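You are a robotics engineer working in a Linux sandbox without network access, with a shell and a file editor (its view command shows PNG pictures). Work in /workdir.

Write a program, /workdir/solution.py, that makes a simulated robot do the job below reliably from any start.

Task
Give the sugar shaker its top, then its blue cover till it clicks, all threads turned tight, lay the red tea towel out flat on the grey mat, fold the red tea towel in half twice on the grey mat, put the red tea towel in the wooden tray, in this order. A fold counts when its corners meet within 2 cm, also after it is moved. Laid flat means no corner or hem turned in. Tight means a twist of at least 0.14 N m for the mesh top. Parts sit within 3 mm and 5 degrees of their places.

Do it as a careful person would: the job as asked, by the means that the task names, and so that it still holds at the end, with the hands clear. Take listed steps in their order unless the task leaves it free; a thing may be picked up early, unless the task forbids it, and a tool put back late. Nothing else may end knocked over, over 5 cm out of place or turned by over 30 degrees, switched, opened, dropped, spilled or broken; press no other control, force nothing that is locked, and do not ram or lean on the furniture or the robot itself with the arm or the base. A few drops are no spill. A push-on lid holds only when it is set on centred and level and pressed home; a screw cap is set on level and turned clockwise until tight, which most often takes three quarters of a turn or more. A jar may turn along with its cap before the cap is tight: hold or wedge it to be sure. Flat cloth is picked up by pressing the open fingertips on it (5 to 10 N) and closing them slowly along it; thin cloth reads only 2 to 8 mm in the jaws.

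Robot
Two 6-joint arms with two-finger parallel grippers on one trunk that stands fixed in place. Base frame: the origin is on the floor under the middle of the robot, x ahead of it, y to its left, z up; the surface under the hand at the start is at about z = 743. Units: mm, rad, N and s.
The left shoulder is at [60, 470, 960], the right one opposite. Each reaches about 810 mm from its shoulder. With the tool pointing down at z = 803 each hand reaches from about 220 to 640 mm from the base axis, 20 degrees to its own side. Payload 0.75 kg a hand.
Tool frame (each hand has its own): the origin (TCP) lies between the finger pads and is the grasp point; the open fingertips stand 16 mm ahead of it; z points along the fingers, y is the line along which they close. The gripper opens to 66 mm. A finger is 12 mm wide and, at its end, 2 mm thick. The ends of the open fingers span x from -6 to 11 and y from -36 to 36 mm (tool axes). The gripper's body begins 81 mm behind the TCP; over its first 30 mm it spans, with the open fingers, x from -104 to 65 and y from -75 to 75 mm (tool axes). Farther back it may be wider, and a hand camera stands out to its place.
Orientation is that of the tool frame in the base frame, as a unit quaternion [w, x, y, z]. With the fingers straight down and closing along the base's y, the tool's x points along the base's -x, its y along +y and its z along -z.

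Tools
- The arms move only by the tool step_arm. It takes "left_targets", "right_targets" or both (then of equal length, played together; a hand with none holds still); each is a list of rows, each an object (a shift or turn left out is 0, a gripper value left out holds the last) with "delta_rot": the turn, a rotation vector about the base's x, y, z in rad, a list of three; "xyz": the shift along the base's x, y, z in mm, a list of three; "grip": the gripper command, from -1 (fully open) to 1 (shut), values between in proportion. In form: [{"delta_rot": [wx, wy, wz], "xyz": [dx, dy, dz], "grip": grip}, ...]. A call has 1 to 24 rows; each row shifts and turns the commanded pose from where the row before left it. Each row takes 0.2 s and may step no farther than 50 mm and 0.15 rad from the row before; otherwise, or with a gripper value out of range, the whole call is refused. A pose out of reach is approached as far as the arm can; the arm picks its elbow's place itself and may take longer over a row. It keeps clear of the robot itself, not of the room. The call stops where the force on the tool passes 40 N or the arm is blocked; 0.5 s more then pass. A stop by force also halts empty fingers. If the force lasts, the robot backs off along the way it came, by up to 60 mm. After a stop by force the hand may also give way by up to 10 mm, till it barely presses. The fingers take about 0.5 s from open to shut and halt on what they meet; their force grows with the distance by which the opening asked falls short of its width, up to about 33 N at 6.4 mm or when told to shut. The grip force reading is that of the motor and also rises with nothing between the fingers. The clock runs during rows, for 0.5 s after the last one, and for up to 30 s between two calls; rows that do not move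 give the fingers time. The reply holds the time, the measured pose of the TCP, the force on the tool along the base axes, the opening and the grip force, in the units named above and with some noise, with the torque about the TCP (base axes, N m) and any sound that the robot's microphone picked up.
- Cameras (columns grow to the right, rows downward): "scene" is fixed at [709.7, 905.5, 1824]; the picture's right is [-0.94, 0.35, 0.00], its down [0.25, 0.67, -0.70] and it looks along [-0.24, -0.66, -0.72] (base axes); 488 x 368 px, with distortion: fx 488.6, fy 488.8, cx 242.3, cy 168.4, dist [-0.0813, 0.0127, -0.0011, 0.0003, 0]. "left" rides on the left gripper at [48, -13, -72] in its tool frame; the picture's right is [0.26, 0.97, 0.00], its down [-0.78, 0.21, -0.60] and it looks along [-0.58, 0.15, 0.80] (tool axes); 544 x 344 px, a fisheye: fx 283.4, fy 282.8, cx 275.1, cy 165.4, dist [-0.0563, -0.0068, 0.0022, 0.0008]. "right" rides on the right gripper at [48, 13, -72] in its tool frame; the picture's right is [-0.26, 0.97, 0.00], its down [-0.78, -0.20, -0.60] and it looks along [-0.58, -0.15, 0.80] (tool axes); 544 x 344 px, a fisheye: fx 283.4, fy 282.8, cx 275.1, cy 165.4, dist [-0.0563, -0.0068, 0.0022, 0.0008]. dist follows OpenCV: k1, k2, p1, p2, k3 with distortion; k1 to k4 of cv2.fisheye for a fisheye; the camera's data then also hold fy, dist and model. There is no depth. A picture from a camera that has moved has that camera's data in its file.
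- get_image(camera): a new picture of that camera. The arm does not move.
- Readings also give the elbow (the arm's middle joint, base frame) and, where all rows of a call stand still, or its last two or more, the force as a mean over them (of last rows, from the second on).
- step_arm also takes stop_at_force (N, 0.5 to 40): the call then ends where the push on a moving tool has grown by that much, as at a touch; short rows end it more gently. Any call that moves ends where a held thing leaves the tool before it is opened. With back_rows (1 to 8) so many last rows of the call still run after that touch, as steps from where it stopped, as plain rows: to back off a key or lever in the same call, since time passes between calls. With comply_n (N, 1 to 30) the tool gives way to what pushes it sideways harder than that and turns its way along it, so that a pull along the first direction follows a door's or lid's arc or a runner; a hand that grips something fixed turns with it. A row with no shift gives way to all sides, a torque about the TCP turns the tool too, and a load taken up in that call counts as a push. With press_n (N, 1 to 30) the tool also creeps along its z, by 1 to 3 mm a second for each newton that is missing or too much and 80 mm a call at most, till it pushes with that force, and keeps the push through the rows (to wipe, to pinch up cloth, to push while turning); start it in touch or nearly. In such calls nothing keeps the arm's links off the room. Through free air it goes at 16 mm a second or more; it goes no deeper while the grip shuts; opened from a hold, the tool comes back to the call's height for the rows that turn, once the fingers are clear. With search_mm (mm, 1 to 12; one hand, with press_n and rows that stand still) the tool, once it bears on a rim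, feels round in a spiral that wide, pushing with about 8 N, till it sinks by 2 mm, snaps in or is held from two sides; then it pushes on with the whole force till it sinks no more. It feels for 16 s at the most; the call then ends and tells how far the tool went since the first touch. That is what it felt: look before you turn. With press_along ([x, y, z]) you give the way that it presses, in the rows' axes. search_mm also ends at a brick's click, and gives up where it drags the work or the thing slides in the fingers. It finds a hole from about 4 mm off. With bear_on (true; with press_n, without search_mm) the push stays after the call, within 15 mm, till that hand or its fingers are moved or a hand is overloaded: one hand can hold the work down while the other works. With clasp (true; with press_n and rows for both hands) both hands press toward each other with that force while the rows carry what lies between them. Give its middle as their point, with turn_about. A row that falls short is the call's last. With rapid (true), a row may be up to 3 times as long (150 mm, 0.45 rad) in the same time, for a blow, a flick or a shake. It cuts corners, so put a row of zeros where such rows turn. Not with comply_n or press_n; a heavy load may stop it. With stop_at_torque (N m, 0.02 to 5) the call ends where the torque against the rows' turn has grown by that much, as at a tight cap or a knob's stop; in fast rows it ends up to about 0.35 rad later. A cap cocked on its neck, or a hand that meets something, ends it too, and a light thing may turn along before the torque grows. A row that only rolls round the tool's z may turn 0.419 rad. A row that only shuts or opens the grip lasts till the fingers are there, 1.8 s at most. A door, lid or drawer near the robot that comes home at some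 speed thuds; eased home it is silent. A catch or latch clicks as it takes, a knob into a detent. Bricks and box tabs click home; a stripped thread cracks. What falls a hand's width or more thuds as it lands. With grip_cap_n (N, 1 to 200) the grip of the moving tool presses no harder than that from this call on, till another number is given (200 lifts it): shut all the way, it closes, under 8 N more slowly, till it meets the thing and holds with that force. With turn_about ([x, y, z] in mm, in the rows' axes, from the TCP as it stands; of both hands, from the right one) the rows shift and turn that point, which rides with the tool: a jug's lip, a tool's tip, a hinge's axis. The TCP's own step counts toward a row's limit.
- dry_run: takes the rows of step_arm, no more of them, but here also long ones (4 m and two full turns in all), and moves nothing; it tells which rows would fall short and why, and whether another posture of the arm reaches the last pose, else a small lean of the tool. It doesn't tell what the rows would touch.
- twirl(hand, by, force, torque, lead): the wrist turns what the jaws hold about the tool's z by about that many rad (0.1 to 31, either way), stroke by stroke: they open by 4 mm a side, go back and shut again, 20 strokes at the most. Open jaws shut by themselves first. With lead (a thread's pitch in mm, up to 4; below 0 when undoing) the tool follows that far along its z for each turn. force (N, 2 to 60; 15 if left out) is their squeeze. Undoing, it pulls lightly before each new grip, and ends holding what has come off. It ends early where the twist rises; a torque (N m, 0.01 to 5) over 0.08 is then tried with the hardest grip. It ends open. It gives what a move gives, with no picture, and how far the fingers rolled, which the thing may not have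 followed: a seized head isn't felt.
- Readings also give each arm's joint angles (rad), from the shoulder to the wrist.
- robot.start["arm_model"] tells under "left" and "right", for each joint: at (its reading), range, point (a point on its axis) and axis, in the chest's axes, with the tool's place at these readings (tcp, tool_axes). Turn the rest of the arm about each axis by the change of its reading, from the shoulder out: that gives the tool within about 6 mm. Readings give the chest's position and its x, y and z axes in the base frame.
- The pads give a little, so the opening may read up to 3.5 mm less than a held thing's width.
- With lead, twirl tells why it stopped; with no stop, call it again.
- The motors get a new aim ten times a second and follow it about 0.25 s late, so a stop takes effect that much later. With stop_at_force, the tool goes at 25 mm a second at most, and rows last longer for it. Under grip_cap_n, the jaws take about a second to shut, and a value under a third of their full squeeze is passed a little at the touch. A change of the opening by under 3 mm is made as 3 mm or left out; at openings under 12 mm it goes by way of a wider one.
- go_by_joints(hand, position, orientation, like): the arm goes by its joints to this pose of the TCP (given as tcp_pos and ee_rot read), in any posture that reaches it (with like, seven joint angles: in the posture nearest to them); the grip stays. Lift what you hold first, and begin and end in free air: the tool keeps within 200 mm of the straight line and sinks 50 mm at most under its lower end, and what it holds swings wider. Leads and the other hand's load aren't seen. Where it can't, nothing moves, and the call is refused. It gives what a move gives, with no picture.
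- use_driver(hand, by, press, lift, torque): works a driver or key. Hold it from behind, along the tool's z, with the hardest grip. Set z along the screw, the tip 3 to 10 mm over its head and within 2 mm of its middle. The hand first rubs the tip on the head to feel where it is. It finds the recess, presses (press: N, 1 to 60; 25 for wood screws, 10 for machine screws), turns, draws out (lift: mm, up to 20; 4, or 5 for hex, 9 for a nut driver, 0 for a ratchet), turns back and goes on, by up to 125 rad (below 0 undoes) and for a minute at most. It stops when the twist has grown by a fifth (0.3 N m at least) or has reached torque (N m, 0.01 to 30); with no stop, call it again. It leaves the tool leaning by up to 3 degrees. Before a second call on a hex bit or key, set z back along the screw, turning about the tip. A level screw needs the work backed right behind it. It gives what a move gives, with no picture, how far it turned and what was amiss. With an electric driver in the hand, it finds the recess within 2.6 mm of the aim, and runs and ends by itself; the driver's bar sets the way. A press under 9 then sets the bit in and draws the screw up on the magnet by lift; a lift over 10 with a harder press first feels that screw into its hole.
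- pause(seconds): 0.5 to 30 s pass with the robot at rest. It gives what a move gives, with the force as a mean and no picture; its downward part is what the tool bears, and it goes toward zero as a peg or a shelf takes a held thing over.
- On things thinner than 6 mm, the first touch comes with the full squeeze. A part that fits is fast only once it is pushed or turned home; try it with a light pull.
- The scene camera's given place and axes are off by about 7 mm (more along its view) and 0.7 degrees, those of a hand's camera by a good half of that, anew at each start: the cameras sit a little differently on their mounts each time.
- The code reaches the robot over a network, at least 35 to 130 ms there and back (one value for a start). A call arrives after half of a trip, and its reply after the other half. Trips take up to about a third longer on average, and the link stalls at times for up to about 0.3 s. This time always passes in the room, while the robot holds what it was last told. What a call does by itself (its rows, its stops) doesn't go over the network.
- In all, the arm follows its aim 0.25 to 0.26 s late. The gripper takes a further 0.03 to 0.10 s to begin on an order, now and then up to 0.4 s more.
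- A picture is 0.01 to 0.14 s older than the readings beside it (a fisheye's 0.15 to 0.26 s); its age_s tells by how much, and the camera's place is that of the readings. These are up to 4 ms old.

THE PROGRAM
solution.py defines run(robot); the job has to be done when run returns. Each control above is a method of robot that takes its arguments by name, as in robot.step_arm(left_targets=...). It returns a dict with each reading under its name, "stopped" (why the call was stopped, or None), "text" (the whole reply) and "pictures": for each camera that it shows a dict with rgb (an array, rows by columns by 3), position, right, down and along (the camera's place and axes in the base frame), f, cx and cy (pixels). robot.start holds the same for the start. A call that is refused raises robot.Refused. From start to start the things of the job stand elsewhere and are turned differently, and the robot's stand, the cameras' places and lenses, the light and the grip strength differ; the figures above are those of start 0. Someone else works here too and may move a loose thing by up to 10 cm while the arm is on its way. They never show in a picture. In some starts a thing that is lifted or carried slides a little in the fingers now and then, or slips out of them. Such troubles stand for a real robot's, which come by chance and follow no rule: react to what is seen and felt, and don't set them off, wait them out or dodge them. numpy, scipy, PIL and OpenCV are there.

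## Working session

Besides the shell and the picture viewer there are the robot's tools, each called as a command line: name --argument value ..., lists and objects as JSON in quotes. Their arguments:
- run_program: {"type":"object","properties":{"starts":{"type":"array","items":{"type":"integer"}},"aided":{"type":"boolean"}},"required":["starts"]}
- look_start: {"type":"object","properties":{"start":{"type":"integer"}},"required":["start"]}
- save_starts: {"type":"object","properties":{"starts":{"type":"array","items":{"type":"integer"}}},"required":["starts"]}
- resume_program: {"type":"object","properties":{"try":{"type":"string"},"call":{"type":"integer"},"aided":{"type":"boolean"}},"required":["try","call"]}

Start 0 reads:
time_s: 0.0
left_tcp_pos: [340.2, 99.0, 983.5]
left_ee_rot: [-0.004, 0.0, 1.0, 0.006]
left_wrist_force: [-0.4, 0.2, -0.8]
left_moment: [0.01, 0.0, 0.0]
left_grip_width: 65.9
left_grasp_force: 0.0
left_joint angles: [0.925, 0.391, 0.0, 1.286, -0.002, 1.48, 0.923]
left_elbow: [162.1, 334.9, 1215.0]
right_tcp_pos: [320.7, -150.7, 1060.9]
right_ee_rot: [-0.003, -0.001, 1.0, -0.004]
right_wrist_force: [-0.2, -0.4, 0.1]
right_moment: [-0.02, 0.0, -0.02]
right_grip_width: 65.9
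right_grasp_force: 0.1
right_joint angles: [0.887, 0.188, 0.0, 1.325, 0.0, 1.637, 0.883]
right_elbow: [133.0, -380.9, 1244.0]
chest position: [0.0, -0.1, 960.0]
chest axes: [[1.0, 0.0, 0.0], [0.0, 1.0, 0.0], [0.0, 0.0, 1.0]]
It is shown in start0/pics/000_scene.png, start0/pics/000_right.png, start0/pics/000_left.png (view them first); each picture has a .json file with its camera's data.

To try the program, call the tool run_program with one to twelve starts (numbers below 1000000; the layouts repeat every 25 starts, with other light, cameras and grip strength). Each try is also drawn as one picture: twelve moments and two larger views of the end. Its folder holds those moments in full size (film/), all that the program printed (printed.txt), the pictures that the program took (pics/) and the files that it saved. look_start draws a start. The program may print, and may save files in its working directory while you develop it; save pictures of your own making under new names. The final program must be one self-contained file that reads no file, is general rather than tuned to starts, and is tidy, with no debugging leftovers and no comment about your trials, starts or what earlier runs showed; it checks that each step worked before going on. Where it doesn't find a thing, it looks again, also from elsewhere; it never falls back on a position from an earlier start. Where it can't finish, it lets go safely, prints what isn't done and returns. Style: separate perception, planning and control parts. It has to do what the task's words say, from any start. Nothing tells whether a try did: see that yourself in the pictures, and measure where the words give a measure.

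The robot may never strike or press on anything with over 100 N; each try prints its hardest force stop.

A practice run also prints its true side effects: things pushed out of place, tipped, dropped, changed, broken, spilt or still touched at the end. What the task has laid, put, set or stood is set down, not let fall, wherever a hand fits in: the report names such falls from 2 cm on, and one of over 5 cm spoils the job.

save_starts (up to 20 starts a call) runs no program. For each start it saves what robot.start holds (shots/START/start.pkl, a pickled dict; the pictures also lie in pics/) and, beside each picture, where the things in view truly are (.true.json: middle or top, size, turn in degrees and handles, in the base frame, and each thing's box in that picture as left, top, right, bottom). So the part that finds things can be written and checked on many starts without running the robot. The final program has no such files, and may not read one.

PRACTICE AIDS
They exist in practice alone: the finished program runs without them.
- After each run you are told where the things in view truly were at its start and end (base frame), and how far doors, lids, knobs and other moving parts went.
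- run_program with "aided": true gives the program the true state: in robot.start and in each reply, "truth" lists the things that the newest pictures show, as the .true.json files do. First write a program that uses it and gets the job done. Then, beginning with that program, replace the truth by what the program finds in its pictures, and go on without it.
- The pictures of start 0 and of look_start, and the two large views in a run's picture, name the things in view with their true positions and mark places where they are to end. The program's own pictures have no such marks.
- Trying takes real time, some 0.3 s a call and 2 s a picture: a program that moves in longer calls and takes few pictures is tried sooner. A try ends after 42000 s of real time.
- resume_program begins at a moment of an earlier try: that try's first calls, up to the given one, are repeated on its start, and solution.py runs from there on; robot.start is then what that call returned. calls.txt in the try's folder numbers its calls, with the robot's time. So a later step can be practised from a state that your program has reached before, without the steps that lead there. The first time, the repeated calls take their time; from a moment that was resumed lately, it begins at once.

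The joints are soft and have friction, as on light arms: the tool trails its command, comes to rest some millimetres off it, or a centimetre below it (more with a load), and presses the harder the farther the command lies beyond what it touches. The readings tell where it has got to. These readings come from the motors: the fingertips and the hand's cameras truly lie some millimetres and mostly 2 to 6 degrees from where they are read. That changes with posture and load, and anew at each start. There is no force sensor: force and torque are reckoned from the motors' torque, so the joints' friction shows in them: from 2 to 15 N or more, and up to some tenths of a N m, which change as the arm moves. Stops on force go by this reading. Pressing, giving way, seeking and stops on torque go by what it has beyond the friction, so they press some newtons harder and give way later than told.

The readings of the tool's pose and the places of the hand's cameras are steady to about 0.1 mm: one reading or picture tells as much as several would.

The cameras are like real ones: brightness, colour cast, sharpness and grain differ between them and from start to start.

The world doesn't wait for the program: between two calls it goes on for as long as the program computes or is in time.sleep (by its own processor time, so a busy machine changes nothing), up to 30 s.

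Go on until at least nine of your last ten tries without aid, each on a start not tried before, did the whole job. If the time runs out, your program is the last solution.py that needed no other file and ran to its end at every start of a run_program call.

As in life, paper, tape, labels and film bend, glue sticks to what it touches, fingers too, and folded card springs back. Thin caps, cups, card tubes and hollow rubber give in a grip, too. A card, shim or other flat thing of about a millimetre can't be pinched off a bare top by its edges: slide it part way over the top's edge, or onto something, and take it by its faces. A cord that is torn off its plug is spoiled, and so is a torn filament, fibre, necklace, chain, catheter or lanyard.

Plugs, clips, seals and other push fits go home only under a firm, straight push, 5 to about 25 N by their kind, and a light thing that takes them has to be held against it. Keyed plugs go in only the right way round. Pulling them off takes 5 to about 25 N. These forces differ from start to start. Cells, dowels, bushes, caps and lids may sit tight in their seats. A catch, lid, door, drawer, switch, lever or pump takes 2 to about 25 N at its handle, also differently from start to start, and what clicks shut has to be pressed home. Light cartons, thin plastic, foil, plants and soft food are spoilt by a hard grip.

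```bash
cd /workdir; ls -laR . | head -50; nproc; free -g; python3 -V; python3 -c "import cv2, numpy, scipy; print(cv2.__version__, numpy.__version__, scipy.__version__)"; pip list 2>/dev/null
```

```text
.:
total 16
drwxr-xr-x  4 agent agent 4096 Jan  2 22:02 .
drwxr-xr-x 22 root  root  4096 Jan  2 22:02 ..
drwxr-xr-x  2 agent agent 4096 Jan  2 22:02 pics
drwxr-xr-x  3 agent agent 4096 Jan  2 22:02 start0

./pics:
total 8
drwxr-xr-x 2 agent agent 4096 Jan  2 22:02 .
drwxr-xr-x 4 agent agent 4096 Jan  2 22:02 ..

./start0:
total 12
drwxr-xr-x 3 agent agent 4096 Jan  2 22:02 .
drwxr-xr-x 4 agent agent 4096 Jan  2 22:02 ..
drwxr-xr-x 2 agent agent 4096 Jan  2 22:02 pics

./start0/pics:
total 740
drwxr-xr-x 2 agent agent   4096 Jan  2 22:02 .
drwxr-xr-x 3 agent agent   4096 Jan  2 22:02 ..
-rw-r--r-- 1 agent agent    272 Jan  1  1970 000_left.json
-rw-r--r-- 1 agent agent 215297 Jan  1  1970 000_left.png
-rw-r--r-- 1 agent agent    276 Jan  1  1970 000_right.json
-rw-r--r-- 1 agent agent 238324 Jan  1  1970 000_right.png
-rw-r--r-- 1 agent agent    273 Jan  1  1970 000_scene.json
-rw-r--r-- 1 agent agent 274604 Jan  1  1970 000_scene.png
2
               total        used        free      shared  buff/cache   available
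Mem:               3           0           3           0           0           3
Swap:              0           0           0
Python 3.13.15
4.12.0 2.3.5 1.16.1
```

View /workdir/start0/pics/000_scene.png

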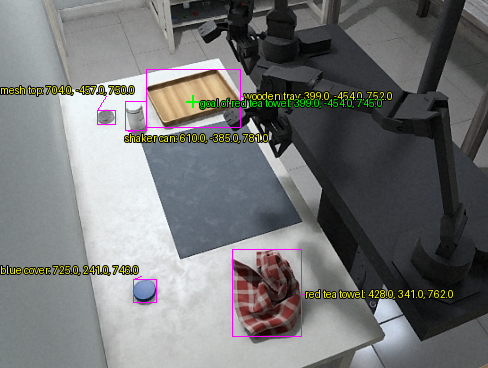

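View /workdir/start0/pics/000_left.png

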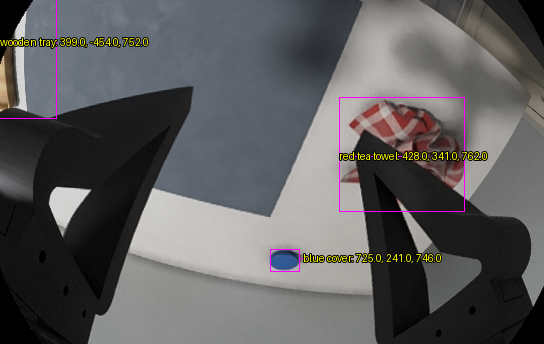

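View /workdir/start0/pics/000_right.png

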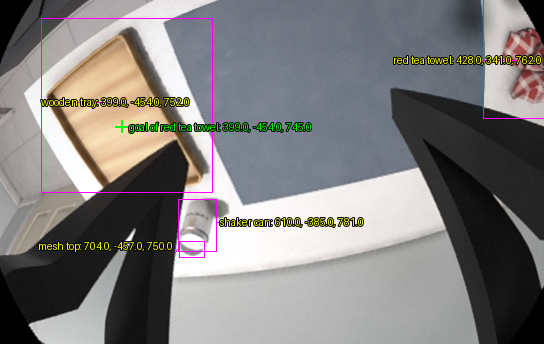

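save_starts --starts '[0,1,2,3,4,5,6,7,8,9,10,11,12,13,14,15,16,17,18,19]'

```text
shots/0: start.pkl, pics/000_scene.true.json, pics/000_right.true.json, pics/000_left.true.json
shots/1: start.pkl, pics/000_scene.true.json, pics/000_right.true.json, pics/000_left.true.json
shots/2: start.pkl, pics/000_scene.true.json, pics/000_right.true.json, pics/000_left.true.json
shots/3: start.pkl, pics/000_scene.true.json, pics/000_right.true.json, pics/000_left.true.json
shots/4: start.pkl, pics/000_scene.true.json, pics/000_right.true.json, pics/000_left.true.json
shots/5: start.pkl, pics/000_scene.true.json, pics/000_right.true.json, pics/000_left.true.json
shots/6: start.pkl, pics/000_scene.true.json, pics/000_right.true.json, pics/000_left.true.json
shots/7: start.pkl, pics/000_scene.true.json, pics/000_right.true.json, pics/000_left.true.json
shots/8: start.pkl, pics/000_scene.true.json, pics/000_right.true.json, pics/000_left.true.json
shots/9: start.pkl, pics/000_scene.true.json, pics/000_right.true.json, pics/000_left.true.json
shots/10: start.pkl, pics/000_scene.true.json, pics/000_right.true.json, pics/000_left.true.json
shots/11: start.pkl, pics/000_scene.true.json, pics/000_right.true.json, pics/000_left.true.json
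shots/12: start.pkl, pics/000_scene.true.json, pics/000_right.true.json, pics/000_left.true.json
shots/13: start.pkl, pics/000_scene.true.json, pics/000_right.true.json, pics/000_left.true.json
shots/14: start.pkl, pics/000_scene.true.json, pics/000_right.true.json, pics/000_left.true.json
shots/15: start.pkl, pics/000_scene.true.json, pics/000_right.true.json, pics/000_left.true.json
shots/16: start.pkl, pics/000_scene.true.json, pics/000_right.true.json, pics/000_left.true.json
shots/17: start.pkl, pics/000_scene.true.json, pics/000_right.true.json, pics/000_left.true.json
shots/18: start.pkl, pics/000_scene.true.json, pics/000_right.true.json, pics/000_left.true.json
shots/19: start.pkl, pics/000_scene.true.json, pics/000_right.true.json, pics/000_left.true.json
```

```bash
cd /workdir; cat start0/pics/*.json; ls shots shots/0 shots/0/pics; which gcc g++ cc clang rustc; python3 -c "import torch" ; python3 -c "import numba"; python3 -c "import matplotlib"; python3 -c "import sklearn"; python3 -c "import mujoco"; lscpu | head -30
```

```text
{"position": [293.2, 85.5, 1055.8], "right": [-0.2566, 0.9664, 0.0133], "down": [0.7777, 0.1983, 0.5964], "along": [0.5738, 0.1634, -0.8025], "f": 283.4, "cx": 275.1, "cy": 165.4, "fy": 282.8, "dist": [-0.0563, -0.0068, 0.0022, 0.0008], "model": "fisheye", "age_s": 0.233}{"position": [273.0, -138.1, 1133.5], "right": [0.2526, 0.9676, -0.0072], "down": [0.7786, -0.1988, 0.5952], "along": [0.5744, -0.1559, -0.8035], "f": 283.4, "cx": 275.1, "cy": 165.4, "fy": 282.8, "dist": [-0.0563, -0.0068, 0.0022, 0.0008], "model": "fisheye", "age_s": 0.194}{"position": [709.7, 905.5, 1824.0], "right": [-0.9384, 0.3456, 0.0], "down": [0.2475, 0.6719, -0.698], "along": [-0.2412, -0.655, -0.7161], "f": 488.6, "cx": 242.3, "cy": 168.4, "fy": 488.8,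 "dist": [-0.0813, 0.0127, -0.0011, 0.0003, 0], "model": "radial", "age_s": 0.016}shots:
0
1
10
11
12
13
14
15
16
17
18
19
2
3
4
5
6
7
8
9

shots/0:
pics
start.pkl

shots/0/pics:
000_left.json
000_left.png
000_left.true.json
000_right.json
000_right.png
000_right.true.json
000_scene.json
000_scene.png
000_scene.true.jsonwhich: no gcc in (/usr/local/sbin:/usr/local/bin:/usr/sbin:/usr/bin:/sbin:/bin)
which: no g++ in (/usr/local/sbin:/usr/local/bin:/usr/sbin:/usr/bin:/sbin:/bin)
which: no cc in (/usr/local/sbin:/usr/local/bin:/usr/sbin:/usr/bin:/sbin:/bin)
which: no clang in (/usr/local/sbin:/usr/local/bin:/usr/sbin:/usr/bin:/sbin:/bin)
which: no rustc in (/usr/local/sbin:/usr/local/bin:/usr/sbin:/usr/bin:/sbin:/bin)
Traceback (most recent call last):
  File "<string>", line 1, in <module>
    import torch
ModuleNotFoundError: No module named 'torch'
Traceback (most recent call last):
  File "<string>", line 1, in <module>
    import numba
ModuleNotFoundError: No module named 'numba'
Traceback (most recent call last):
  File "<string>", line 1, in <module>
    import matplotlib
ModuleNotFoundError: No module named 'matplotlib'
Traceback (most recent call last):
  File "<string>", line 1, in <module>
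    import sklearn
ModuleNotFoundError: No module named 'sklearn'
bash: lscpu: command not found
```

save_starts --starts '[20,21,22,23,24,25,26,27,28,29,30,31,32,33,34,35,36,37,38,39]'

```text
shots/20: start.pkl, pics/000_scene.true.json, pics/000_right.true.json, pics/000_left.true.json
shots/21: start.pkl, pics/000_scene.true.json, pics/000_right.true.json, pics/000_left.true.json
shots/22: start.pkl, pics/000_scene.true.json, pics/000_right.true.json, pics/000_left.true.json
shots/23: start.pkl, pics/000_scene.true.json, pics/000_right.true.json, pics/000_left.true.json
shots/24: start.pkl, pics/000_scene.true.json, pics/000_right.true.json, pics/000_left.true.json
shots/25: start.pkl, pics/000_scene.true.json, pics/000_right.true.json, pics/000_left.true.json
shots/26: start.pkl, pics/000_scene.true.json, pics/000_right.true.json, pics/000_left.true.json
shots/27: start.pkl, pics/000_scene.true.json, pics/000_right.true.json, pics/000_left.true.json
shots/28: start.pkl, pics/000_scene.true.json, pics/000_right.true.json, pics/000_left.true.json
shots/29: start.pkl, pics/000_scene.true.json, pics/000_right.true.json, pics/000_left.true.json
shots/30: start.pkl, pics/000_scene.true.json, pics/000_right.true.json, pics/000_left.true.json
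shots/31: start.pkl, pics/000_scene.true.json, pics/000_right.true.json, pics/000_left.true.json
shots/32: start.pkl, pics/000_scene.true.json, pics/000_right.true.json, pics/000_left.true.json
shots/33: start.pkl, pics/000_scene.true.json, pics/000_right.true.json, pics/000_left.true.json
shots/34: start.pkl, pics/000_scene.true.json, pics/000_right.true.json, pics/000_left.true.json
shots/35: start.pkl, pics/000_scene.true.json, pics/000_right.true.json, pics/000_left.true.json
shots/36: start.pkl, pics/000_scene.true.json, pics/000_right.true.json, pics/000_left.true.json
shots/37: start.pkl, pics/000_scene.true.json, pics/000_right.true.json, pics/000_left.true.json
shots/38: start.pkl, pics/000_scene.true.json, pics/000_right.true.json, pics/000_left.true.json
shots/39: start.pkl, pics/000_scene.true.json, pics/000_right.true.json, pics/000_left.true.json
```

```bash
cd /workdir; mkdir -p dev view; cat > dev/layouts.py <<'E'
import json,pickle,numpy as np,cv2
for s in range(40):
    t=json.load(open(f'shots/{s}/pics/000_scene.true.json'))['things']
    st=pickle.load(open(f'shots/{s}/start.pkl','rb'))
    d={x['name']:x for x in t}
    def g(n):
        if n not in d: return n+' missing'
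        x=d[n]; c=x.get('centre',x.get('top'))
        return f"{[int(v) for v in c]} {[int(v) for v in x.get('size',[])]} {x.get('yaw','')}"
    print(s,'can',g('shaker can'),'top',g('mesh top'),'cov',g('blue cover'),'tow',g('red tea towel'),d.get('red tea towel',{}).get('lies_open'),'mat',g('grey mat'),'tray',g('wooden tray'), [n for n in d if n not in ('shaker can','mesh top','blue cover','red tea towel','grey mat','wooden tray','linen tray')])
ims=[cv2.imread(f'shots/{s}/pics/000_scene.png') for s in range(40)]
print(set(i.shape for i in ims))
for k in range(0,36,12):
    cv2.imwrite(f'view/scenes{k}.png',np.vstack([np.hstack(ims[k+r*4:k+r*4+4]) for r in range(3)]))
E
python3 dev/layouts.py
```

```text
0 can [610, -385, 781] [54, 54, 82] -101.0 top [704, -457, 750] [56, 56, 21] -82.0 cov [725, 241, 746] [56, 56, 13] -55.0 tow [428, 341, 762] []  0.26 mat [443, -60, 743] [480, 350] -90.0 tray [399, -454, 752] [220, 280, 25] -86.0 []
1 can [684, -273, 781] [54, 54, 82] -67.0 top [651, -395, 750] [56, 56, 21] -125.0 cov [712, 243, 746] [56, 56, 13] -71.0 tow [428, 441, 762] []  0.26 mat [443, 40, 743] [480, 350] -90.0 tray [411, -356, 752] [220, 280, 25] -89.0 ['tea towel']
2 can [715, -313, 781] [54, 54, 82] -80.0 top [632, -450, 750] [56, 56, 21] -73.0 cov [704, 202, 746] [56, 56, 13] -128.0 tow [428, 341, 762] []  0.26 mat [443, -60, 743] [480, 350] -90.0 tray [414, -475, 752] [220, 280, 25] -89.0 ['tea towel']
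3 can [628, -389, 781] [54, 54, 82] -90.0 top [660, -480, 750] [56, 56, 21] -121.0 cov [703, 241, 746] [56, 56, 13] -70.0 tow [428, 341, 762] []  0.26 mat [443, -60, 743] [480, 350] -90.0 tray [422, -446, 752] [220, 280, 25] -89.0 ['tea towel']
4 can [657, -384, 781] [54, 54, 82] -100.0 top [618, -460, 750] [56, 56, 21] -96.0 cov [580, 264, 746] [56, 56, 13] -94.0 tow [428, 341, 762] []  0.26 mat [443, -60, 743] [480, 350] -90.0 tray [414, -473, 752] [220, 280, 25] -92.0 []
5 can [658, -365, 781] [54, 54, 82] -97.0 top [626, -483, 750] [56, 56, 21] -113.0 cov [661, 194, 746] [56, 56, 13] -85.0 tow [428, 341, 762] []  0.26 mat [443, -60, 743] [480, 350] -90.0 tray [414, -457, 752] [220, 280, 25] -94.0 ['tea towel']
6 can [650, -357, 781] [54, 54, 82] -68.0 top [637, -458, 750] [56, 56, 21] -71.0 cov [563, 267, 746] [56, 56, 13] -122.0 tow [428, 341, 762] []  0.26 mat [443, -60, 743] [480, 350] -90.0 tray [409, -456, 752] [220, 280, 25] -93.0 []
7 can [717, -346, 781] [54, 54, 82] -123.0 top [654, -431, 750] [56, 56, 21] -84.0 cov [570, 299, 746] [56, 56, 13] -76.0 tow [428, 341, 762] []  0.26 mat [443, -60, 743] [480, 350] -90.0 tray [402, -469, 752] [220, 280, 25] -86.0 []
8 can [701, -293, 781] [54, 54, 82] -64.0 top [611, -383, 750] [56, 56, 21] -90.0 cov [599, 270, 746] [56, 56, 13] -71.0 tow [428, 341, 762] []  0.26 mat [443, -60, 743] [480, 350] -90.0 tray [403, -449, 752] [220, 280, 25] -90.0 ['tea towel']
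9 can [617, -393, 781] [54, 54, 82] -74.0 top [700, -420, 750] [56, 56, 21] -77.0 cov [665, 281, 746] [56, 56, 13] -110.0 tow [428, 341, 762] []  0.26 mat [443, -60, 743] [480, 350] -90.0 tray [403, -433, 752] [220, 280, 25] -90.0 []
10 can [689, -367, 781] [54, 54, 82] -113.0 top [706, -465, 750] [56, 56, 21] -90.0 cov [607, 295, 746] [56, 56, 13] -61.0 tow [428, 341, 762] []  0.26 mat [443, -60, 743] [480, 350] -90.0 tray [408, -473, 752] [220, 280, 25] -100.0 []
11 can [625, -351, 781] [54, 54, 82] -95.0 top [605, -514, 750] [56, 56, 21] -123.0 cov [568, 251, 746] [56, 56, 13] -97.0 tow [428, 341, 762] []  0.26 mat [443, -60, 743] [480, 350] -90.0 tray [408, -452, 752] [220, 280, 25] -91.0 ['tea towel']
12 can [699, -238, 781] [54, 54, 82] -120.0 top [630, -412, 750] [56, 56, 21] -67.0 cov [736, 317, 746] [56, 56, 13] -56.0 tow [428, 441, 762] []  0.26 mat [443, 40, 743] [480, 350] -90.0 tray [407, -376, 752] [220, 280, 25] -85.0 ['tea towel']
13 can [654, -432, 781] [54, 54, 82] -89.0 top [772, -417, 750] [56, 56, 21] -102.0 cov [660, 257, 746] [56, 56, 13] -61.0 tow [478, 291, 762] []  0.26 mat [493, -110, 743] [480, 350] -90.0 tray [463, -532, 752] [220, 280, 25] -91.0 []
14 can [638, -397, 781] [54, 54, 82] -61.0 top [623, -489, 750] [56, 56, 21] -87.0 cov [679, 137, 746] [56, 56, 13] -98.0 tow [428, 341, 762] []  0.26 mat [443, -60, 743] [480, 350] -90.0 tray [405, -459, 752] [220, 280, 25] -96.0 ['tea towel']
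15 can [699, -345, 781] [54, 54, 82] -62.0 top [674, -456, 750] [56, 56, 21] -102.0 cov [594, 268, 746] [56, 56, 13] -63.0 tow [428, 341, 762] []  0.26 mat [443, -60, 743] [480, 350] -90.0 tray [419, -444, 752] [220, 280, 25] -93.0 []
16 can [717, -352, 781] [54, 54, 82] -85.0 top [639, -351, 750] [56, 56, 21] -95.0 cov [575, 277, 746] [56, 56, 13] -89.0 tow [428, 341, 762] []  0.26 mat [443, -60, 743] [480, 350] -90.0 tray [414, -444, 752] [220, 280, 25] -85.0 []
17 can [686, -259, 781] [54, 54, 82] -70.0 top [601, -469, 750] [56, 56, 21] -103.0 cov [678, 161, 746] [56, 56, 13] -104.0 tow [428, 341, 762] []  0.26 mat [443, -60, 743] [480, 350] -90.0 tray [408, -430, 752] [220, 280, 25] -90.0 ['tea towel']
18 can [714, -275, 781] [54, 54, 82] -123.0 top [622, -385, 750] [56, 56, 21] -88.0 cov [656, 218, 746] [56, 56, 13] -59.0 tow [428, 341, 762] []  0.26 mat [443, -60, 743] [480, 350] -90.0 tray [409, -445, 752] [220, 280, 25] -93.0 ['tea towel']
19 can [636, -298, 781] [54, 54, 82] -121.0 top [736, -350, 750] [56, 56, 21] -62.0 cov [707, 240, 746] [56, 56, 13] -79.0 tow [428, 441, 762] []  0.26 mat [443, 40, 743] [480, 350] -90.0 tray [423, -376, 752] [220, 280, 25] -89.0 ['tea towel']
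20 can [713, -286, 781] [54, 54, 82] -63.0 top [676, -445, 750] [56, 56, 21] -63.0 cov [566, 233, 746] [56, 56, 13] -100.0 tow [428, 341, 762] []  0.26 mat [443, -60, 743] [480, 350] -90.0 tray [418, -440, 752] [220, 280, 25] -91.0 []
21 can [643, -390, 781] [54, 54, 82] -58.0 top [677, -487, 750] [56, 56, 21] -103.0 cov [694, 235, 746] [56, 56, 13] -61.0 tow [428, 341, 762] []  0.26 mat [443, -60, 743] [480, 350] -90.0 tray [408, -450, 752] [220, 280, 25] -99.0 ['tea towel']
22 can [729, -315, 781] [54, 54, 82] -100.0 top [608, -394, 750] [56, 56, 21] -77.0 cov [681, 227, 746] [56, 56, 13] -100.0 tow [428, 341, 762] []  0.26 mat [443, -60, 743] [480, 350] -90.0 tray [409, -454, 752] [220, 280, 25] -86.0 ['tea towel']
23 can [667, -305, 781] [54, 54, 82] -79.0 top [660, -407, 750] [56, 56, 21] -76.0 cov [691, 243, 746] [56, 56, 13] -72.0 tow [428, 441, 762] []  0.26 mat [443, 40, 743] [480, 350] -90.0 tray wooden tray missing ['tea towel']
24 can [734, -231, 781] [54, 54, 82] -65.0 top [631, -424, 750] [56, 56, 21] -67.0 cov [731, 278, 746] [56, 56, 13] -120.0 tow [428, 441, 762] []  0.26 mat [443, 40, 743] [480, 350] -90.0 tray [415, -365, 752] [220, 280, 25] -85.0 ['tea towel']
25 can [610, -385, 781] [54, 54, 82] -101.0 top [704, -457, 750] [56, 56, 21] -82.0 cov [725, 241, 746] [56, 56, 13] -55.0 tow [428, 341, 762] []  0.26 mat [443, -60, 743] [480, 350] -90.0 tray [399, -454, 752] [220, 280, 25] -86.0 ['tea towel']
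26 can [684, -273, 781] [54, 54, 82] -67.0 top [651, -395, 750] [56, 56, 21] -125.0 cov [712, 243, 746] [56, 56, 13] -71.0 tow [428, 441, 762] []  0.26 mat [443, 40, 743] [480, 350] -90.0 tray [411, -356, 752] [220, 280, 25] -89.0 ['tea towel']
27 can [715, -313, 781] [54, 54, 82] -80.0 top [632, -450, 750] [56, 56, 21] -73.0 cov [704, 202, 746] [56, 56, 13] -128.0 tow [428, 341, 762] []  0.26 mat [443, -60, 743] [480, 350] -90.0 tray [414, -475, 752] [220, 280, 25] -89.0 ['tea towel']
28 can [628, -389, 781] [54, 54, 82] -90.0 top [660, -480, 750] [56, 56, 21] -121.0 cov [703, 241, 746] [56, 56, 13] -70.0 tow [428, 341, 762] []  0.26 mat [443, -60, 743] [480, 350] -90.0 tray [422, -446, 752] [220, 280, 25] -89.0 ['tea towel']
29 can [657, -384, 781] [54, 54, 82] -100.0 top [618, -460, 750] [56, 56, 21] -96.0 cov [580, 264, 746] [56, 56, 13] -94.0 tow [428, 341, 762] []  0.26 mat [443, -60, 743] [480, 350] -90.0 tray wooden tray missing []
30 can [658, -365, 781] [54, 54, 82] -97.0 top [626, -484, 750] [56, 56, 21] -113.0 cov [661, 194, 746] [56, 56, 13] -85.0 tow [428, 341, 762] []  0.26 mat [443, -60, 743] [480, 350] -90.0 tray [414, -457, 752] [220, 280, 25] -94.0 []
31 can [650, -357, 781] [54, 54, 82] -68.0 top [637, -458, 750] [56, 56, 21] -71.0 cov [563, 267, 746] [56, 56, 13] -122.0 tow [428, 341, 762] []  0.26 mat [443, -60, 743] [480, 350] -90.0 tray [409, -456, 752] [220, 280, 25] -93.0 ['tea towel']
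32 can [717, -346, 781] [54, 54, 82] -123.0 top [654, -431, 750] [56, 56, 21] -84.0 cov [570, 299, 746] [56, 56, 13] -76.0 tow [428, 341, 762] []  0.26 mat [443, -60, 743] [480, 350] -90.0 tray [402, -469, 752] [220, 280, 25] -86.0 []
33 can [701, -293, 781] [54, 54, 82] -64.0 top [610, -383, 750] [56, 56, 21] -90.0 cov [600, 270, 746] [56, 56, 13] -71.0 tow [428, 341, 762] []  0.26 mat [443, -60, 743] [480, 350] -90.0 tray [403, -449, 752] [220, 280, 25] -90.0 []
34 can [617, -393, 781] [54, 54, 82] -74.0 top [700, -420, 750] [56, 56, 21] -77.0 cov [665, 281, 746] [56, 56, 13] -110.0 tow [428, 341, 762] []  0.26 mat [443, -60, 743] [480, 350] -90.0 tray [403, -433, 752] [220, 280, 25] -90.0 []
35 can [689, -367, 781] [54, 54, 82] -113.0 top [706, -465, 750] [56, 56, 21] -90.0 cov [607, 295, 746] [56, 56, 13] -61.0 tow [428, 341, 762] []  0.26 mat [443, -60, 743] [480, 350] -90.0 tray [408, -473, 752] [220, 280, 25] -100.0 ['tea towel']
36 can [625, -351, 781] [54, 54, 82] -95.0 top [605, -514, 750] [56, 56, 21] -123.0 cov [568, 251, 746] [56, 56, 13] -97.0 tow [428, 341, 762] []  0.26 mat [443, -60, 743] [480, 350] -90.0 tray [408, -452, 752] [220, 280, 25] -91.0 []
37 can [699, -238, 781] [54, 54, 82] -120.0 top [630, -412, 750] [56, 56, 21] -67.0 cov [736, 317, 746] [56, 56, 13] -56.0 tow [428, 441, 762] []  0.26 mat [443, 40, 743] [480, 350] -90.0 tray [407, -376, 752] [220, 280, 25] -85.0 []
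38 can [654, -432, 781] [54, 54, 82] -89.0 top [772, -417, 750] [56, 56, 21] -102.0 cov [660, 257, 746] [56, 56, 13] -61.0 tow [478, 291, 762] []  0.26 mat [493, -110, 743] [480, 350] -90.0 tray [463, -532, 752] [220, 280, 25] -91.0 ['tea towel']
39 can [638, -397, 781] [54, 54, 82] -61.0 top [623, -489, 750] [56, 56, 21] -87.0 cov [679, 137, 746] [56, 56, 13] -98.0 tow [428, 341, 762] []  0.26 mat [443, -60, 743] [480, 350] -90.0 tray [405, -459, 752] [220, 280, 25] -96.0 []
{(368, 488, 3)}
```

View /workdir/view/scenes0.png

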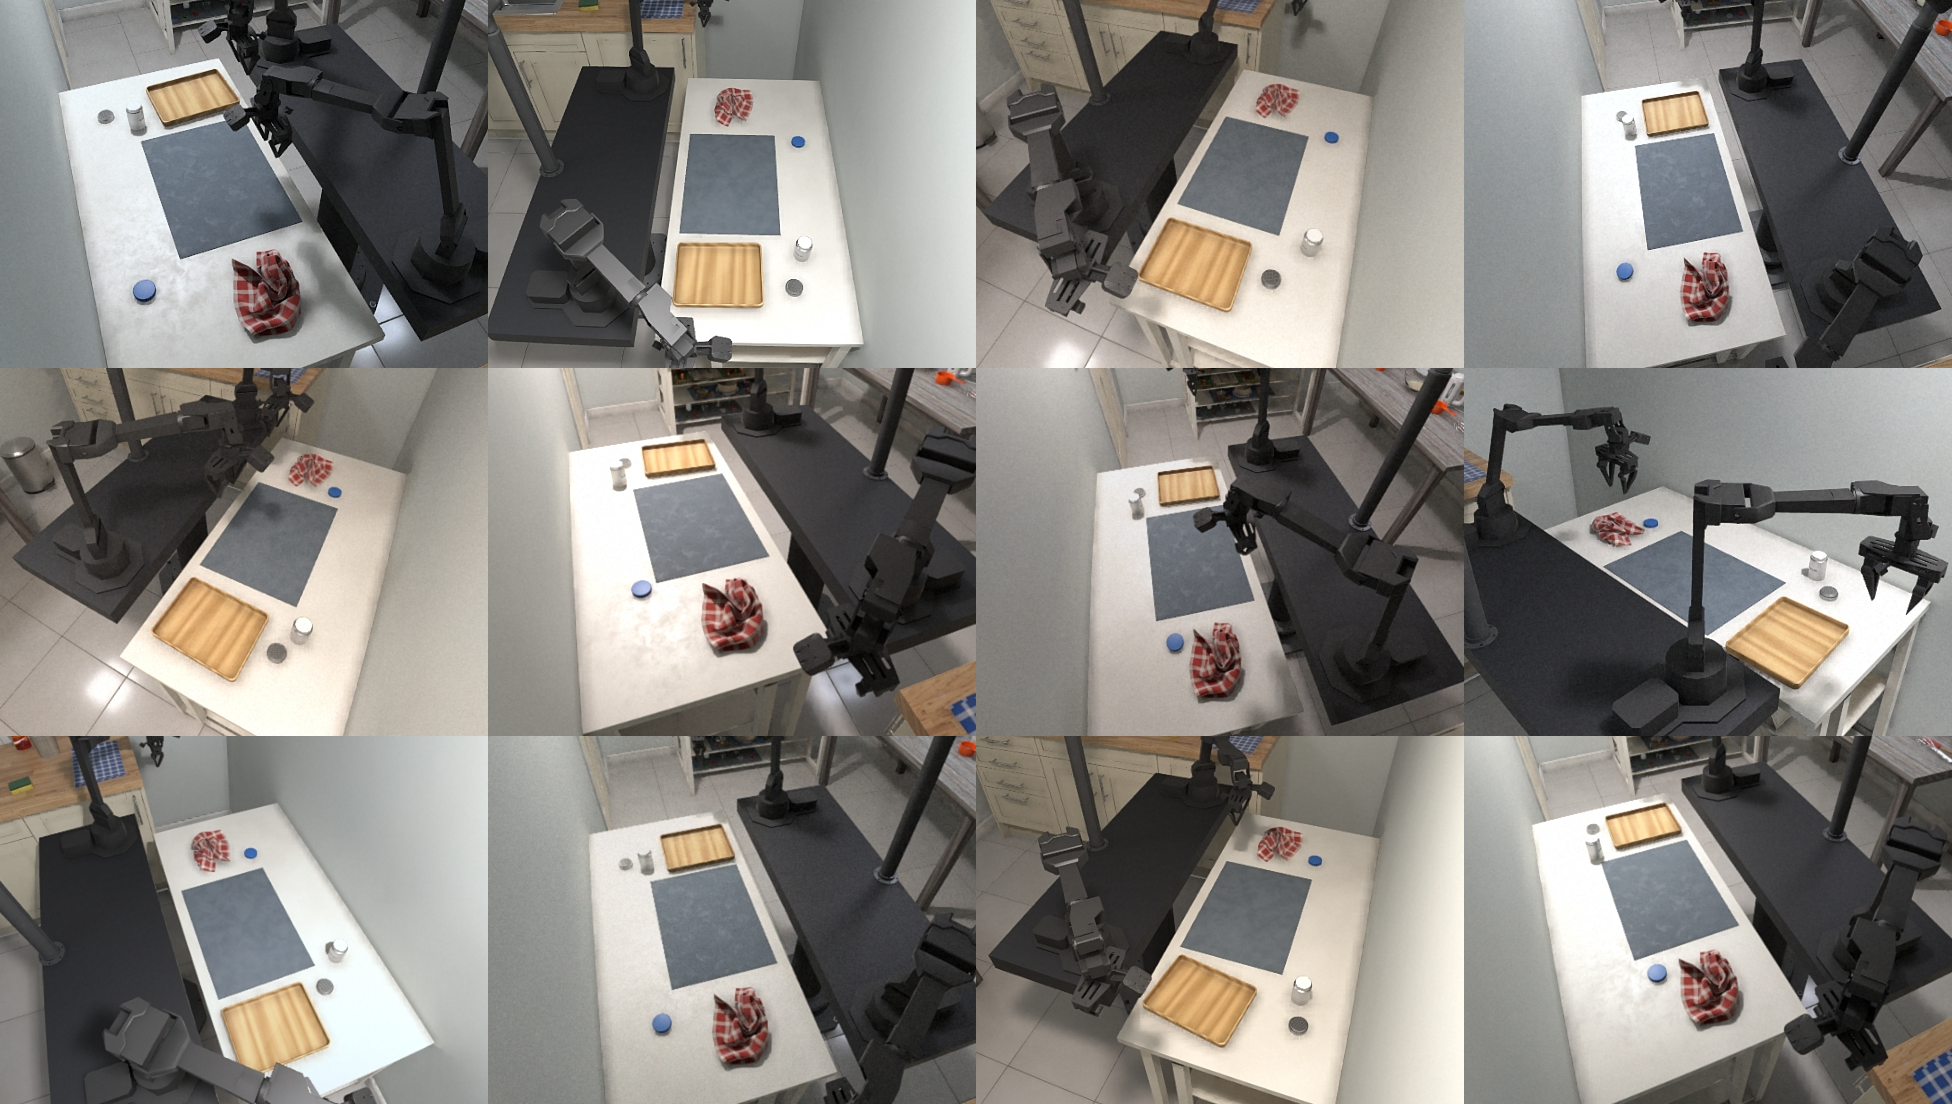

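View /workdir/view/scenes12.png

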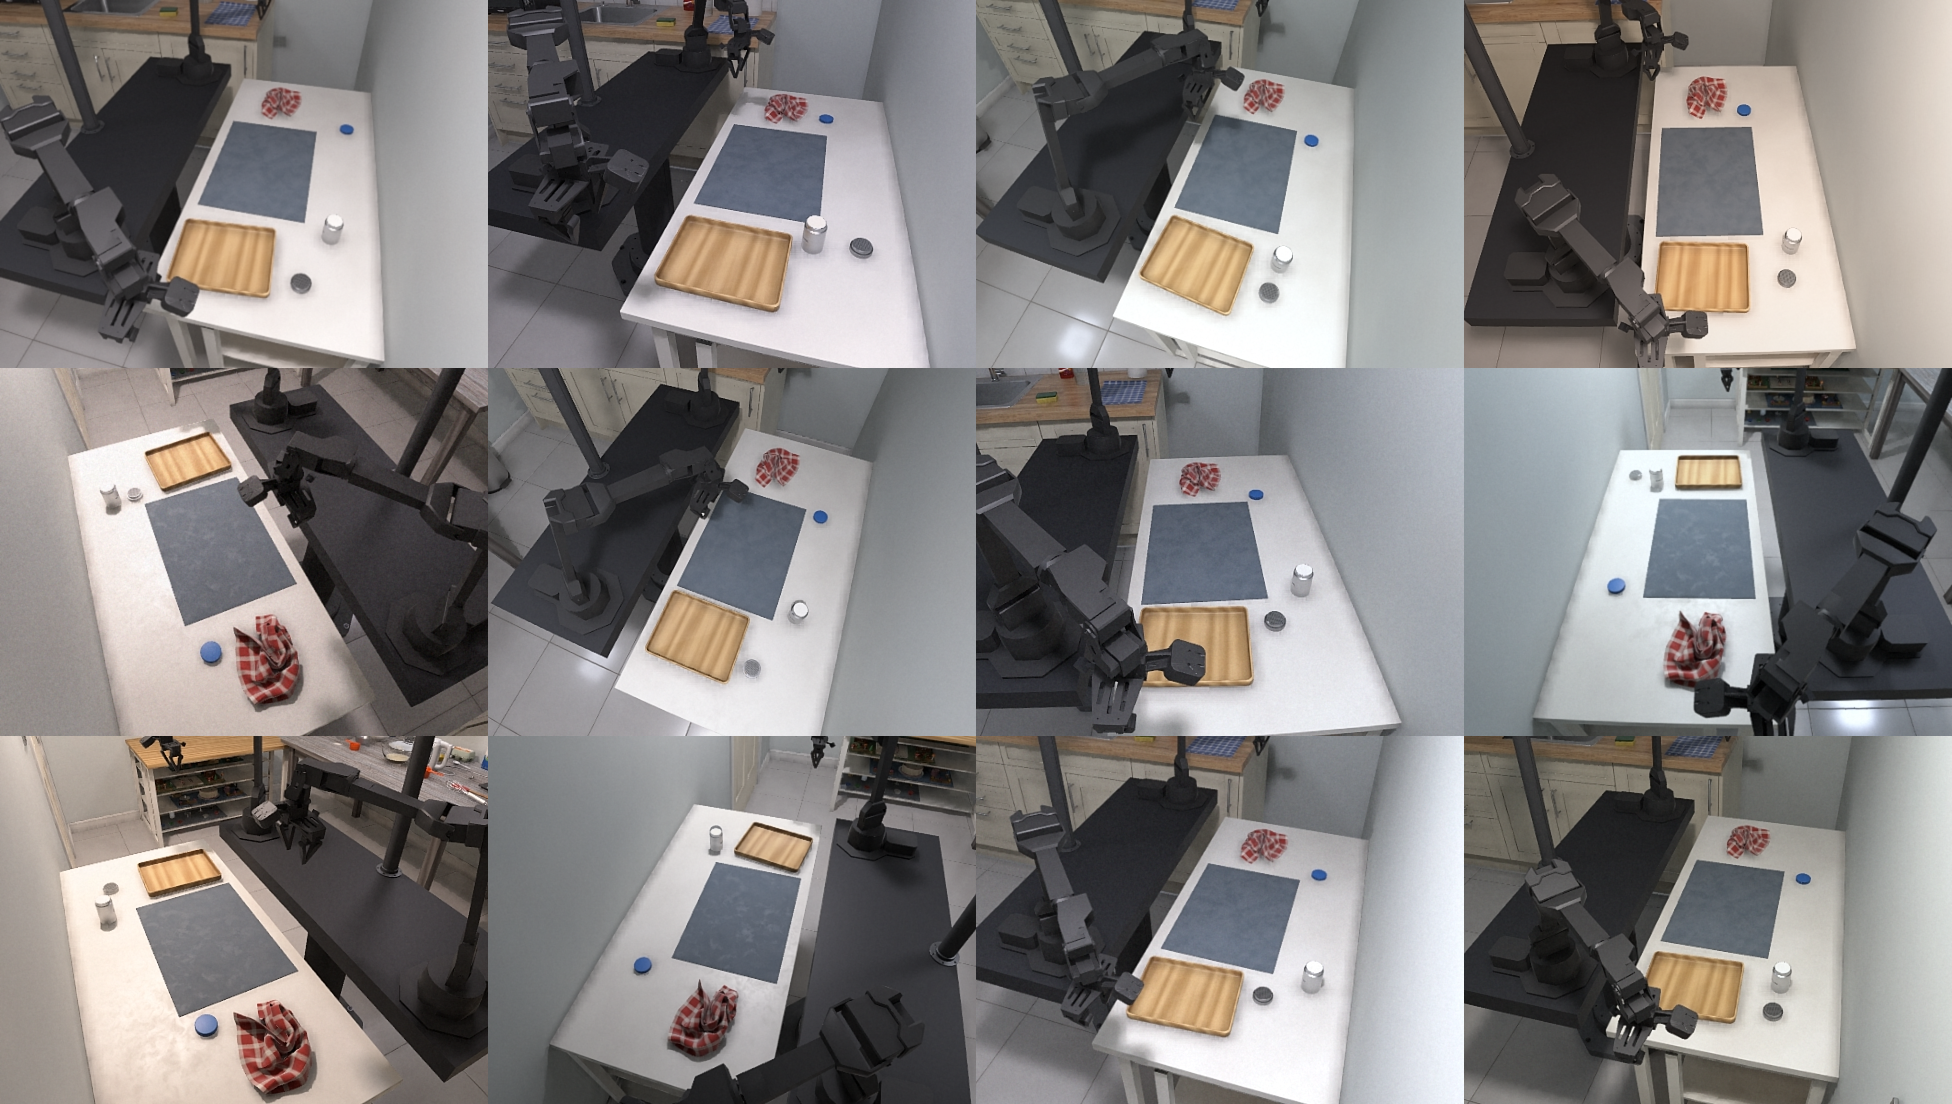

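```bash
cd /workdir; python3 - <<'E'
import json,pickle
for s in range(40):
    t=json.load(open(f'shots/{s}/pics/000_scene.true.json'))['things']
    st=pickle.load(open(f'shots/{s}/start.pkl','rb'))
    for x in t:
        if 'towel' in x['name'] and s in (1,2,3,13): print(s,x)
    p=st['pictures']['scene']
    print(s,p['position'],p['along'],p['f'],st['left_tcp_pos'],st['right_tcp_pos'],st['chest position'],st['pictures']['left']['f'])
E
```

```text
0 [ 709.7  905.5 1824. ] [-0.2412 -0.655  -0.7161] 488.6 [340.2, 99.0, 983.5] [320.7, -150.7, 1060.9] [0.0, -0.1, 960.0] 283.4
1 {'name': 'red tea towel', 'centre': [428.0, 441.0, 762.0], 'corners': [[376.0, 346.0, 752.0], [496.0, 342.0, 770.0], [521.0, 543.0, 760.0], [427.0, 558.0, 741.0]], 'top_z': 804.0, 'own_corners': [[390.0, 416.0, 742.0], [424.0, 328.0, 741.0], [496.0, 342.0, 770.0], [512.0, 543.0, 741.0]], 'lies_open': 0.26, 'box': [226, 88, 266, 127]}
1 {'name': 'tea towel', 'centre': [68.0, 1048.0, 913.0], 'corners': [[-43.0, 1212.0, 912.0], [-46.0, 881.0, 911.0], [185.0, 886.0, 911.0], [185.0, 1214.0, 911.0]], 'top_z': 926.0, 'own_corners': [[-46.0, 881.0, 911.0], [-41.0, 883.0, 913.0], [-43.0, 890.0, 914.0], [-42.0, 894.0, 916.0]], 'lies_open': 0.26, 'box': [152, -16, 199, 19]}
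1 [  441.8 -1004.4  2056.4] [-0.0168  0.6489 -0.7607] 441.0 [304.8, 737.8, 995.6] [344.7, -694.7, 977.8] [0.0, 0.1, 960.1] 283.4
2 {'name': 'red tea towel', 'centre': [428.0, 341.0, 762.0], 'corners': [[376.0, 246.0, 752.0], [496.0, 242.0, 770.0], [521.0, 443.0, 760.0], [427.0, 458.0, 741.0]], 'top_z': 804.0, 'own_corners': [[390.0, 315.0, 742.0], [424.0, 227.0, 741.0], [496.0, 242.0, 770.0], [512.0, 443.0, 741.0]], 'lies_open': 0.26, 'box': [279, 84, 324, 119]}
2 {'name': 'tea towel', 'centre': [68.0, 948.0, 913.0], 'corners': [[-42.0, 1112.0, 912.0], [-46.0, 781.0, 911.0], [185.0, 786.0, 911.0], [186.0, 1114.0, 911.0]], 'top_z': 926.0, 'own_corners': [[-46.0, 781.0, 911.0], [-41.0, 783.0, 913.0], [-42.0, 790.0, 914.0], [-42.0, 794.0, 916.0]], 'lies_open': 0.26, 'box': [241, -18, 293, 14]}
2 [ 649.7 -895.9 1694.3] [-0.2369  0.6231 -0.7454] 352.6 [420.1, 762.4, 977.6] [310.0, -735.1, 1035.4] [0.0, 0.0, 960.3] 283.4
3 {'name': 'red tea towel', 'centre': [428.0, 341.0, 762.0], 'corners': [[376.0, 246.0, 752.0], [496.0, 242.0, 770.0], [521.0, 443.0, 760.0], [427.0, 458.0, 741.0]], 'top_z': 804.0, 'own_corners': [[390.0, 315.0, 742.0], [424.0, 227.0, 741.0], [496.0, 242.0, 770.0], [512.0, 443.0, 741.0]], 'lies_open': 0.26, 'box': [215, 252, 266, 321]}
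3 {'name': 'tea towel', 'centre': [68.0, 948.0, 913.0], 'corners': [[-42.0, 1112.0, 912.0], [-46.0, 781.0, 911.0], [185.0, 786.0, 911.0], [186.0, 1114.0, 911.0]], 'top_z': 926.0, 'own_corners': [[-46.0, 781.0, 911.0], [-41.0, 783.0, 913.0], [-42.0, 790.0, 914.0], [-42.0, 794.0, 916.0]], 'lies_open': 0.26}
3 [ 514.9  654.7 1888.5] [-0.1217 -0.565  -0.8161] 341.5 [346.6, 691.4, 977.4] [303.7, -740.5, 1037.8] [0.1, 0.0, 960.0] 283.4
4 [ 654.  -761.5 1608.4] [-0.2836  0.568  -0.7726] 309.8 [335.6, 114.6, 1052.4] [347.0, -233.2, 1074.6] [0.1, 0.1, 960.1] 283.4
5 [ 646.1  930.1 1585.1] [-0.2286 -0.7078 -0.6685] 389.4 [347.1, 690.7, 971.7] [303.6, -742.2, 1073.5] [-0.1, -0.0, 960.0] 283.4
6 [ 477.6  590.5 1700.9] [-0.1308 -0.5888 -0.7976] 291.0 [325.3, 141.1, 1062.3] [309.0, -736.7, 1069.8] [0.1, -0.1, 960.1] 283.4
7 [ -451.9 -1005.2  1601.6] [ 0.6297  0.6037 -0.4888] 488.6 [280.6, 74.4, 1060.7] [312.4, -733.6, 1068.3] [-0.1, 0.0, 960.0] 283.4
8 [ 211.8 -714.5 1841. ] [ 0.203   0.5518 -0.8089] 354.4 [333.6, 708.3, 998.6] [320.2, -726.2, 1063.3] [0.0, 0.1, 959.9] 283.4
9 [ 577.4  743.2 1805.1] [-0.1767 -0.6194 -0.765 ] 372.9 [342.5, 696.4, 972.0] [307.8, -734.7, 995.9] [-0.0, -0.1, 959.9] 283.4
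10 [  724.9 -1162.7  1874.3] [-0.25    0.6654 -0.7033] 448.7 [344.4, 83.3, 1031.0] [308.8, -737.2, 1063.8] [-0.1, 0.1, 960.0] 283.4
11 [ 655.9  840.4 1692. ] [-0.2582 -0.6141 -0.7458] 376.9 [346.6, 693.7, 1025.6] [305.6, -739.4, 1059.7] [0.1, -0.0, 960.1] 283.4
12 [ 590.7 -923.7 1620.3] [-0.167   0.7083 -0.6859] 357.4 [301.0, 742.5, 1029.6] [349.1, -688.7, 998.8] [-0.1, 0.1, 960.0] 283.4
13 {'name': 'red tea towel', 'centre': [478.0, 291.0, 762.0], 'corners': [[426.0, 196.0, 752.0], [546.0, 192.0, 770.0], [571.0, 393.0, 760.0], [477.0, 408.0, 741.0]], 'top_z': 804.0, 'own_corners': [[440.0, 265.0, 742.0], [474.0, 177.0, 741.0], [546.0, 192.0, 770.0], [562.0, 393.0, 741.0]], 'lies_open': 0.26, 'box': [276, 94, 321, 124]}
13 [  618.1 -1107.   1431.3] [-0.2013  0.7958 -0.5711] 376.4 [347.8, 68.6, 983.2] [288.7, -753.8, 1028.1] [0.2, -0.2, 960.1] 283.4
14 [ 565.7 -780.1 1639.1] [-0.1744  0.5958 -0.784 ] 309.4 [352.8, 683.2, 978.1] [319.6, -153.2, 1063.8] [0.1, -0.0, 959.9] 283.4
15 [  420.8 -1027.7  2026.1] [ 0.0143  0.6173 -0.7866] 451.1 [265.0, 118.4, 1076.3] [310.8, -734.1, 1046.4] [0.2, 0.1, 959.9] 283.4
16 [ 612.5  573.6 1686.7] [-0.2192 -0.5295 -0.8195] 355.3 [323.3, 146.0, 1058.3] [314.5, -727.4, 973.8] [0.0, 0.1, 959.9] 283.4
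17 [ 568.7 -603.1 1761.6] [-0.1725  0.4672 -0.8672] 310.2 [338.7, 702.5, 996.6] [330.8, -125.6, 1013.2] [0.0, -0.1, 960.1] 283.4
18 [  434.6 -1016.   1539.8] [ 0.0537  0.7774 -0.6267] 384.9 [335.9, 709.6, 1069.6] [318.5, -725.4, 999.1] [-0.1, -0.0, 960.1] 283.4
19 [ 403.4  932.8 1670.4] [ 0.0199 -0.7134 -0.7005] 364.1 [307.6, 737.5, 1040.2] [343.9, -696.2, 999.1] [0.3, 0.0, 960.2] 283.4
20 [ 706.9  725.2 1506. ] [-0.3394 -0.7005 -0.6279] 364.5 [269.5, 108.9, 1079.6] [315.6, -729.8, 1056.7] [0.0, -0.1, 959.9] 283.4
21 [ 246.2  770.4 1767.8] [ 0.1746 -0.6306 -0.7562] 370.4 [347.9, 690.7, 996.2] [301.9, -740.7, 1003.4] [-0.0, 0.1, 960.0] 283.4
22 [  726.5 -1251.   1772.9] [-0.2254  0.7421 -0.6312] 484.7 [338.1, 703.4, 998.1] [313.2, -728.8, 972.9] [0.2, 0.1, 960.0] 283.4
23 [  673.6 -1279.2  1823.1] [-0.1751  0.7564 -0.6302] 486.5 [310.9, 735.7, 1086.1] [420.3, -763.5, 1006.9] [-0.0, -0.0, 959.9] 283.4
24 [ 487.3 -811.5 1759.9] [-0.0507  0.6569 -0.7523] 341.9 [302.5, 741.0, 1021.3] [347.3, -690.1, 972.5] [-0.0, 0.0, 960.0] 283.4
25 [ 507.3 -840.1 2057.6] [-0.0766  0.5515 -0.8306] 357.0 [347.1, 693.4, 1027.9] [380.1, -173.6, 984.6] [0.1, 0.1, 959.9] 283.4
26 [ 480.7 -745.6 1836.8] [-0.0751  0.6203 -0.7807] 328.2 [306.7, 739.8, 1088.0] [344.2, -694.3, 972.5] [-0.1, -0.0, 960.0] 283.4
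27 [ 379.6 -875.  1729.7] [ 0.0661  0.6566 -0.7514] 335.7 [418.7, 761.4, 976.0] [309.3, -734.1, 996.0] [-0.1, -0.0, 960.0] 283.4
28 [ 278.3 -767.5 1825.8] [ 0.1617  0.5772 -0.8004] 360.3 [346.4, 691.3, 973.1] [303.9, -740.6, 1047.8] [-0.0, 0.0, 960.1] 283.4
29 [ 429.6  485.1 1802.9] [-0.0702 -0.5107 -0.8569] 273.8 [328.0, 134.4, 1058.8] [306.3, -741.8, 1101.0] [0.2, 0.1, 960.0] 283.4
30 [ 505.7 1211.8 1820.6] [-0.0796 -0.7738 -0.6284] 488.6 [347.6, 690.8, 978.4] [303.3, -742.0, 1063.0] [0.2, 0.1, 960.1] 283.4
31 [ 674.9 -793.6 1778.3] [-0.2673  0.5405 -0.7977] 351.4 [342.2, 696.3, 972.6] [309.3, -736.8, 1065.5] [0.0, 0.2, 960.2] 283.4
32 [ 413.5  702.9 1576.9] [-0.042  -0.6621 -0.7483] 338.1 [385.6, 162.2, 983.9] [311.7, -732.9, 1030.6] [-0.0, -0.0, 959.9] 283.4
33 [  678.8 -1278.6  1718.6] [-0.2008  0.7746 -0.5997] 488.6 [339.8, 101.6, 1017.6] [320.2, -726.3, 1070.2] [-0.1, 0.1, 960.1] 283.4
34 [ 718.3 -762.5 1522.6] [-0.3263  0.6212 -0.7125] 319.9 [381.8, 170.8, 984.4] [322.7, -147.3, 1023.2] [-0.0, 0.2, 960.1] 283.4
35 [  58.3  572.4 1875.4] [ 0.2814 -0.4796 -0.8311] 391.7 [343.0, 695.3, 971.5] [308.9, -737.7, 1077.3] [0.1, -0.1, 959.9] 283.4
36 [ 724.2 -841.4 1482.5] [-0.3526  0.6427 -0.6802] 322.2 [343.3, 85.8, 984.0] [378.8, -250.6, 1072.3] [-0.0, -0.0, 959.8] 283.4
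37 [ 459.2  826.1 1539.1] [-0.0241 -0.6928 -0.7208] 341.3 [390.2, 263.2, 1040.3] [348.5, -688.1, 977.8] [0.0, 0.1, 960.1] 283.4
38 [  578.1 -1138.9  1999.3] [-0.0792  0.6331 -0.77  ] 439.7 [358.9, 676.3, 1005.5] [287.9, -752.8, 1003.5] [0.1, 0.2, 959.9] 283.4
39 [ 528.8 -895.9 1668.2] [-0.1296  0.6549 -0.7445] 344.4 [342.2, 92.5, 1045.6] [295.9, -747.2, 1024.1] [0.0, 0.0, 960.0] 283.4
```

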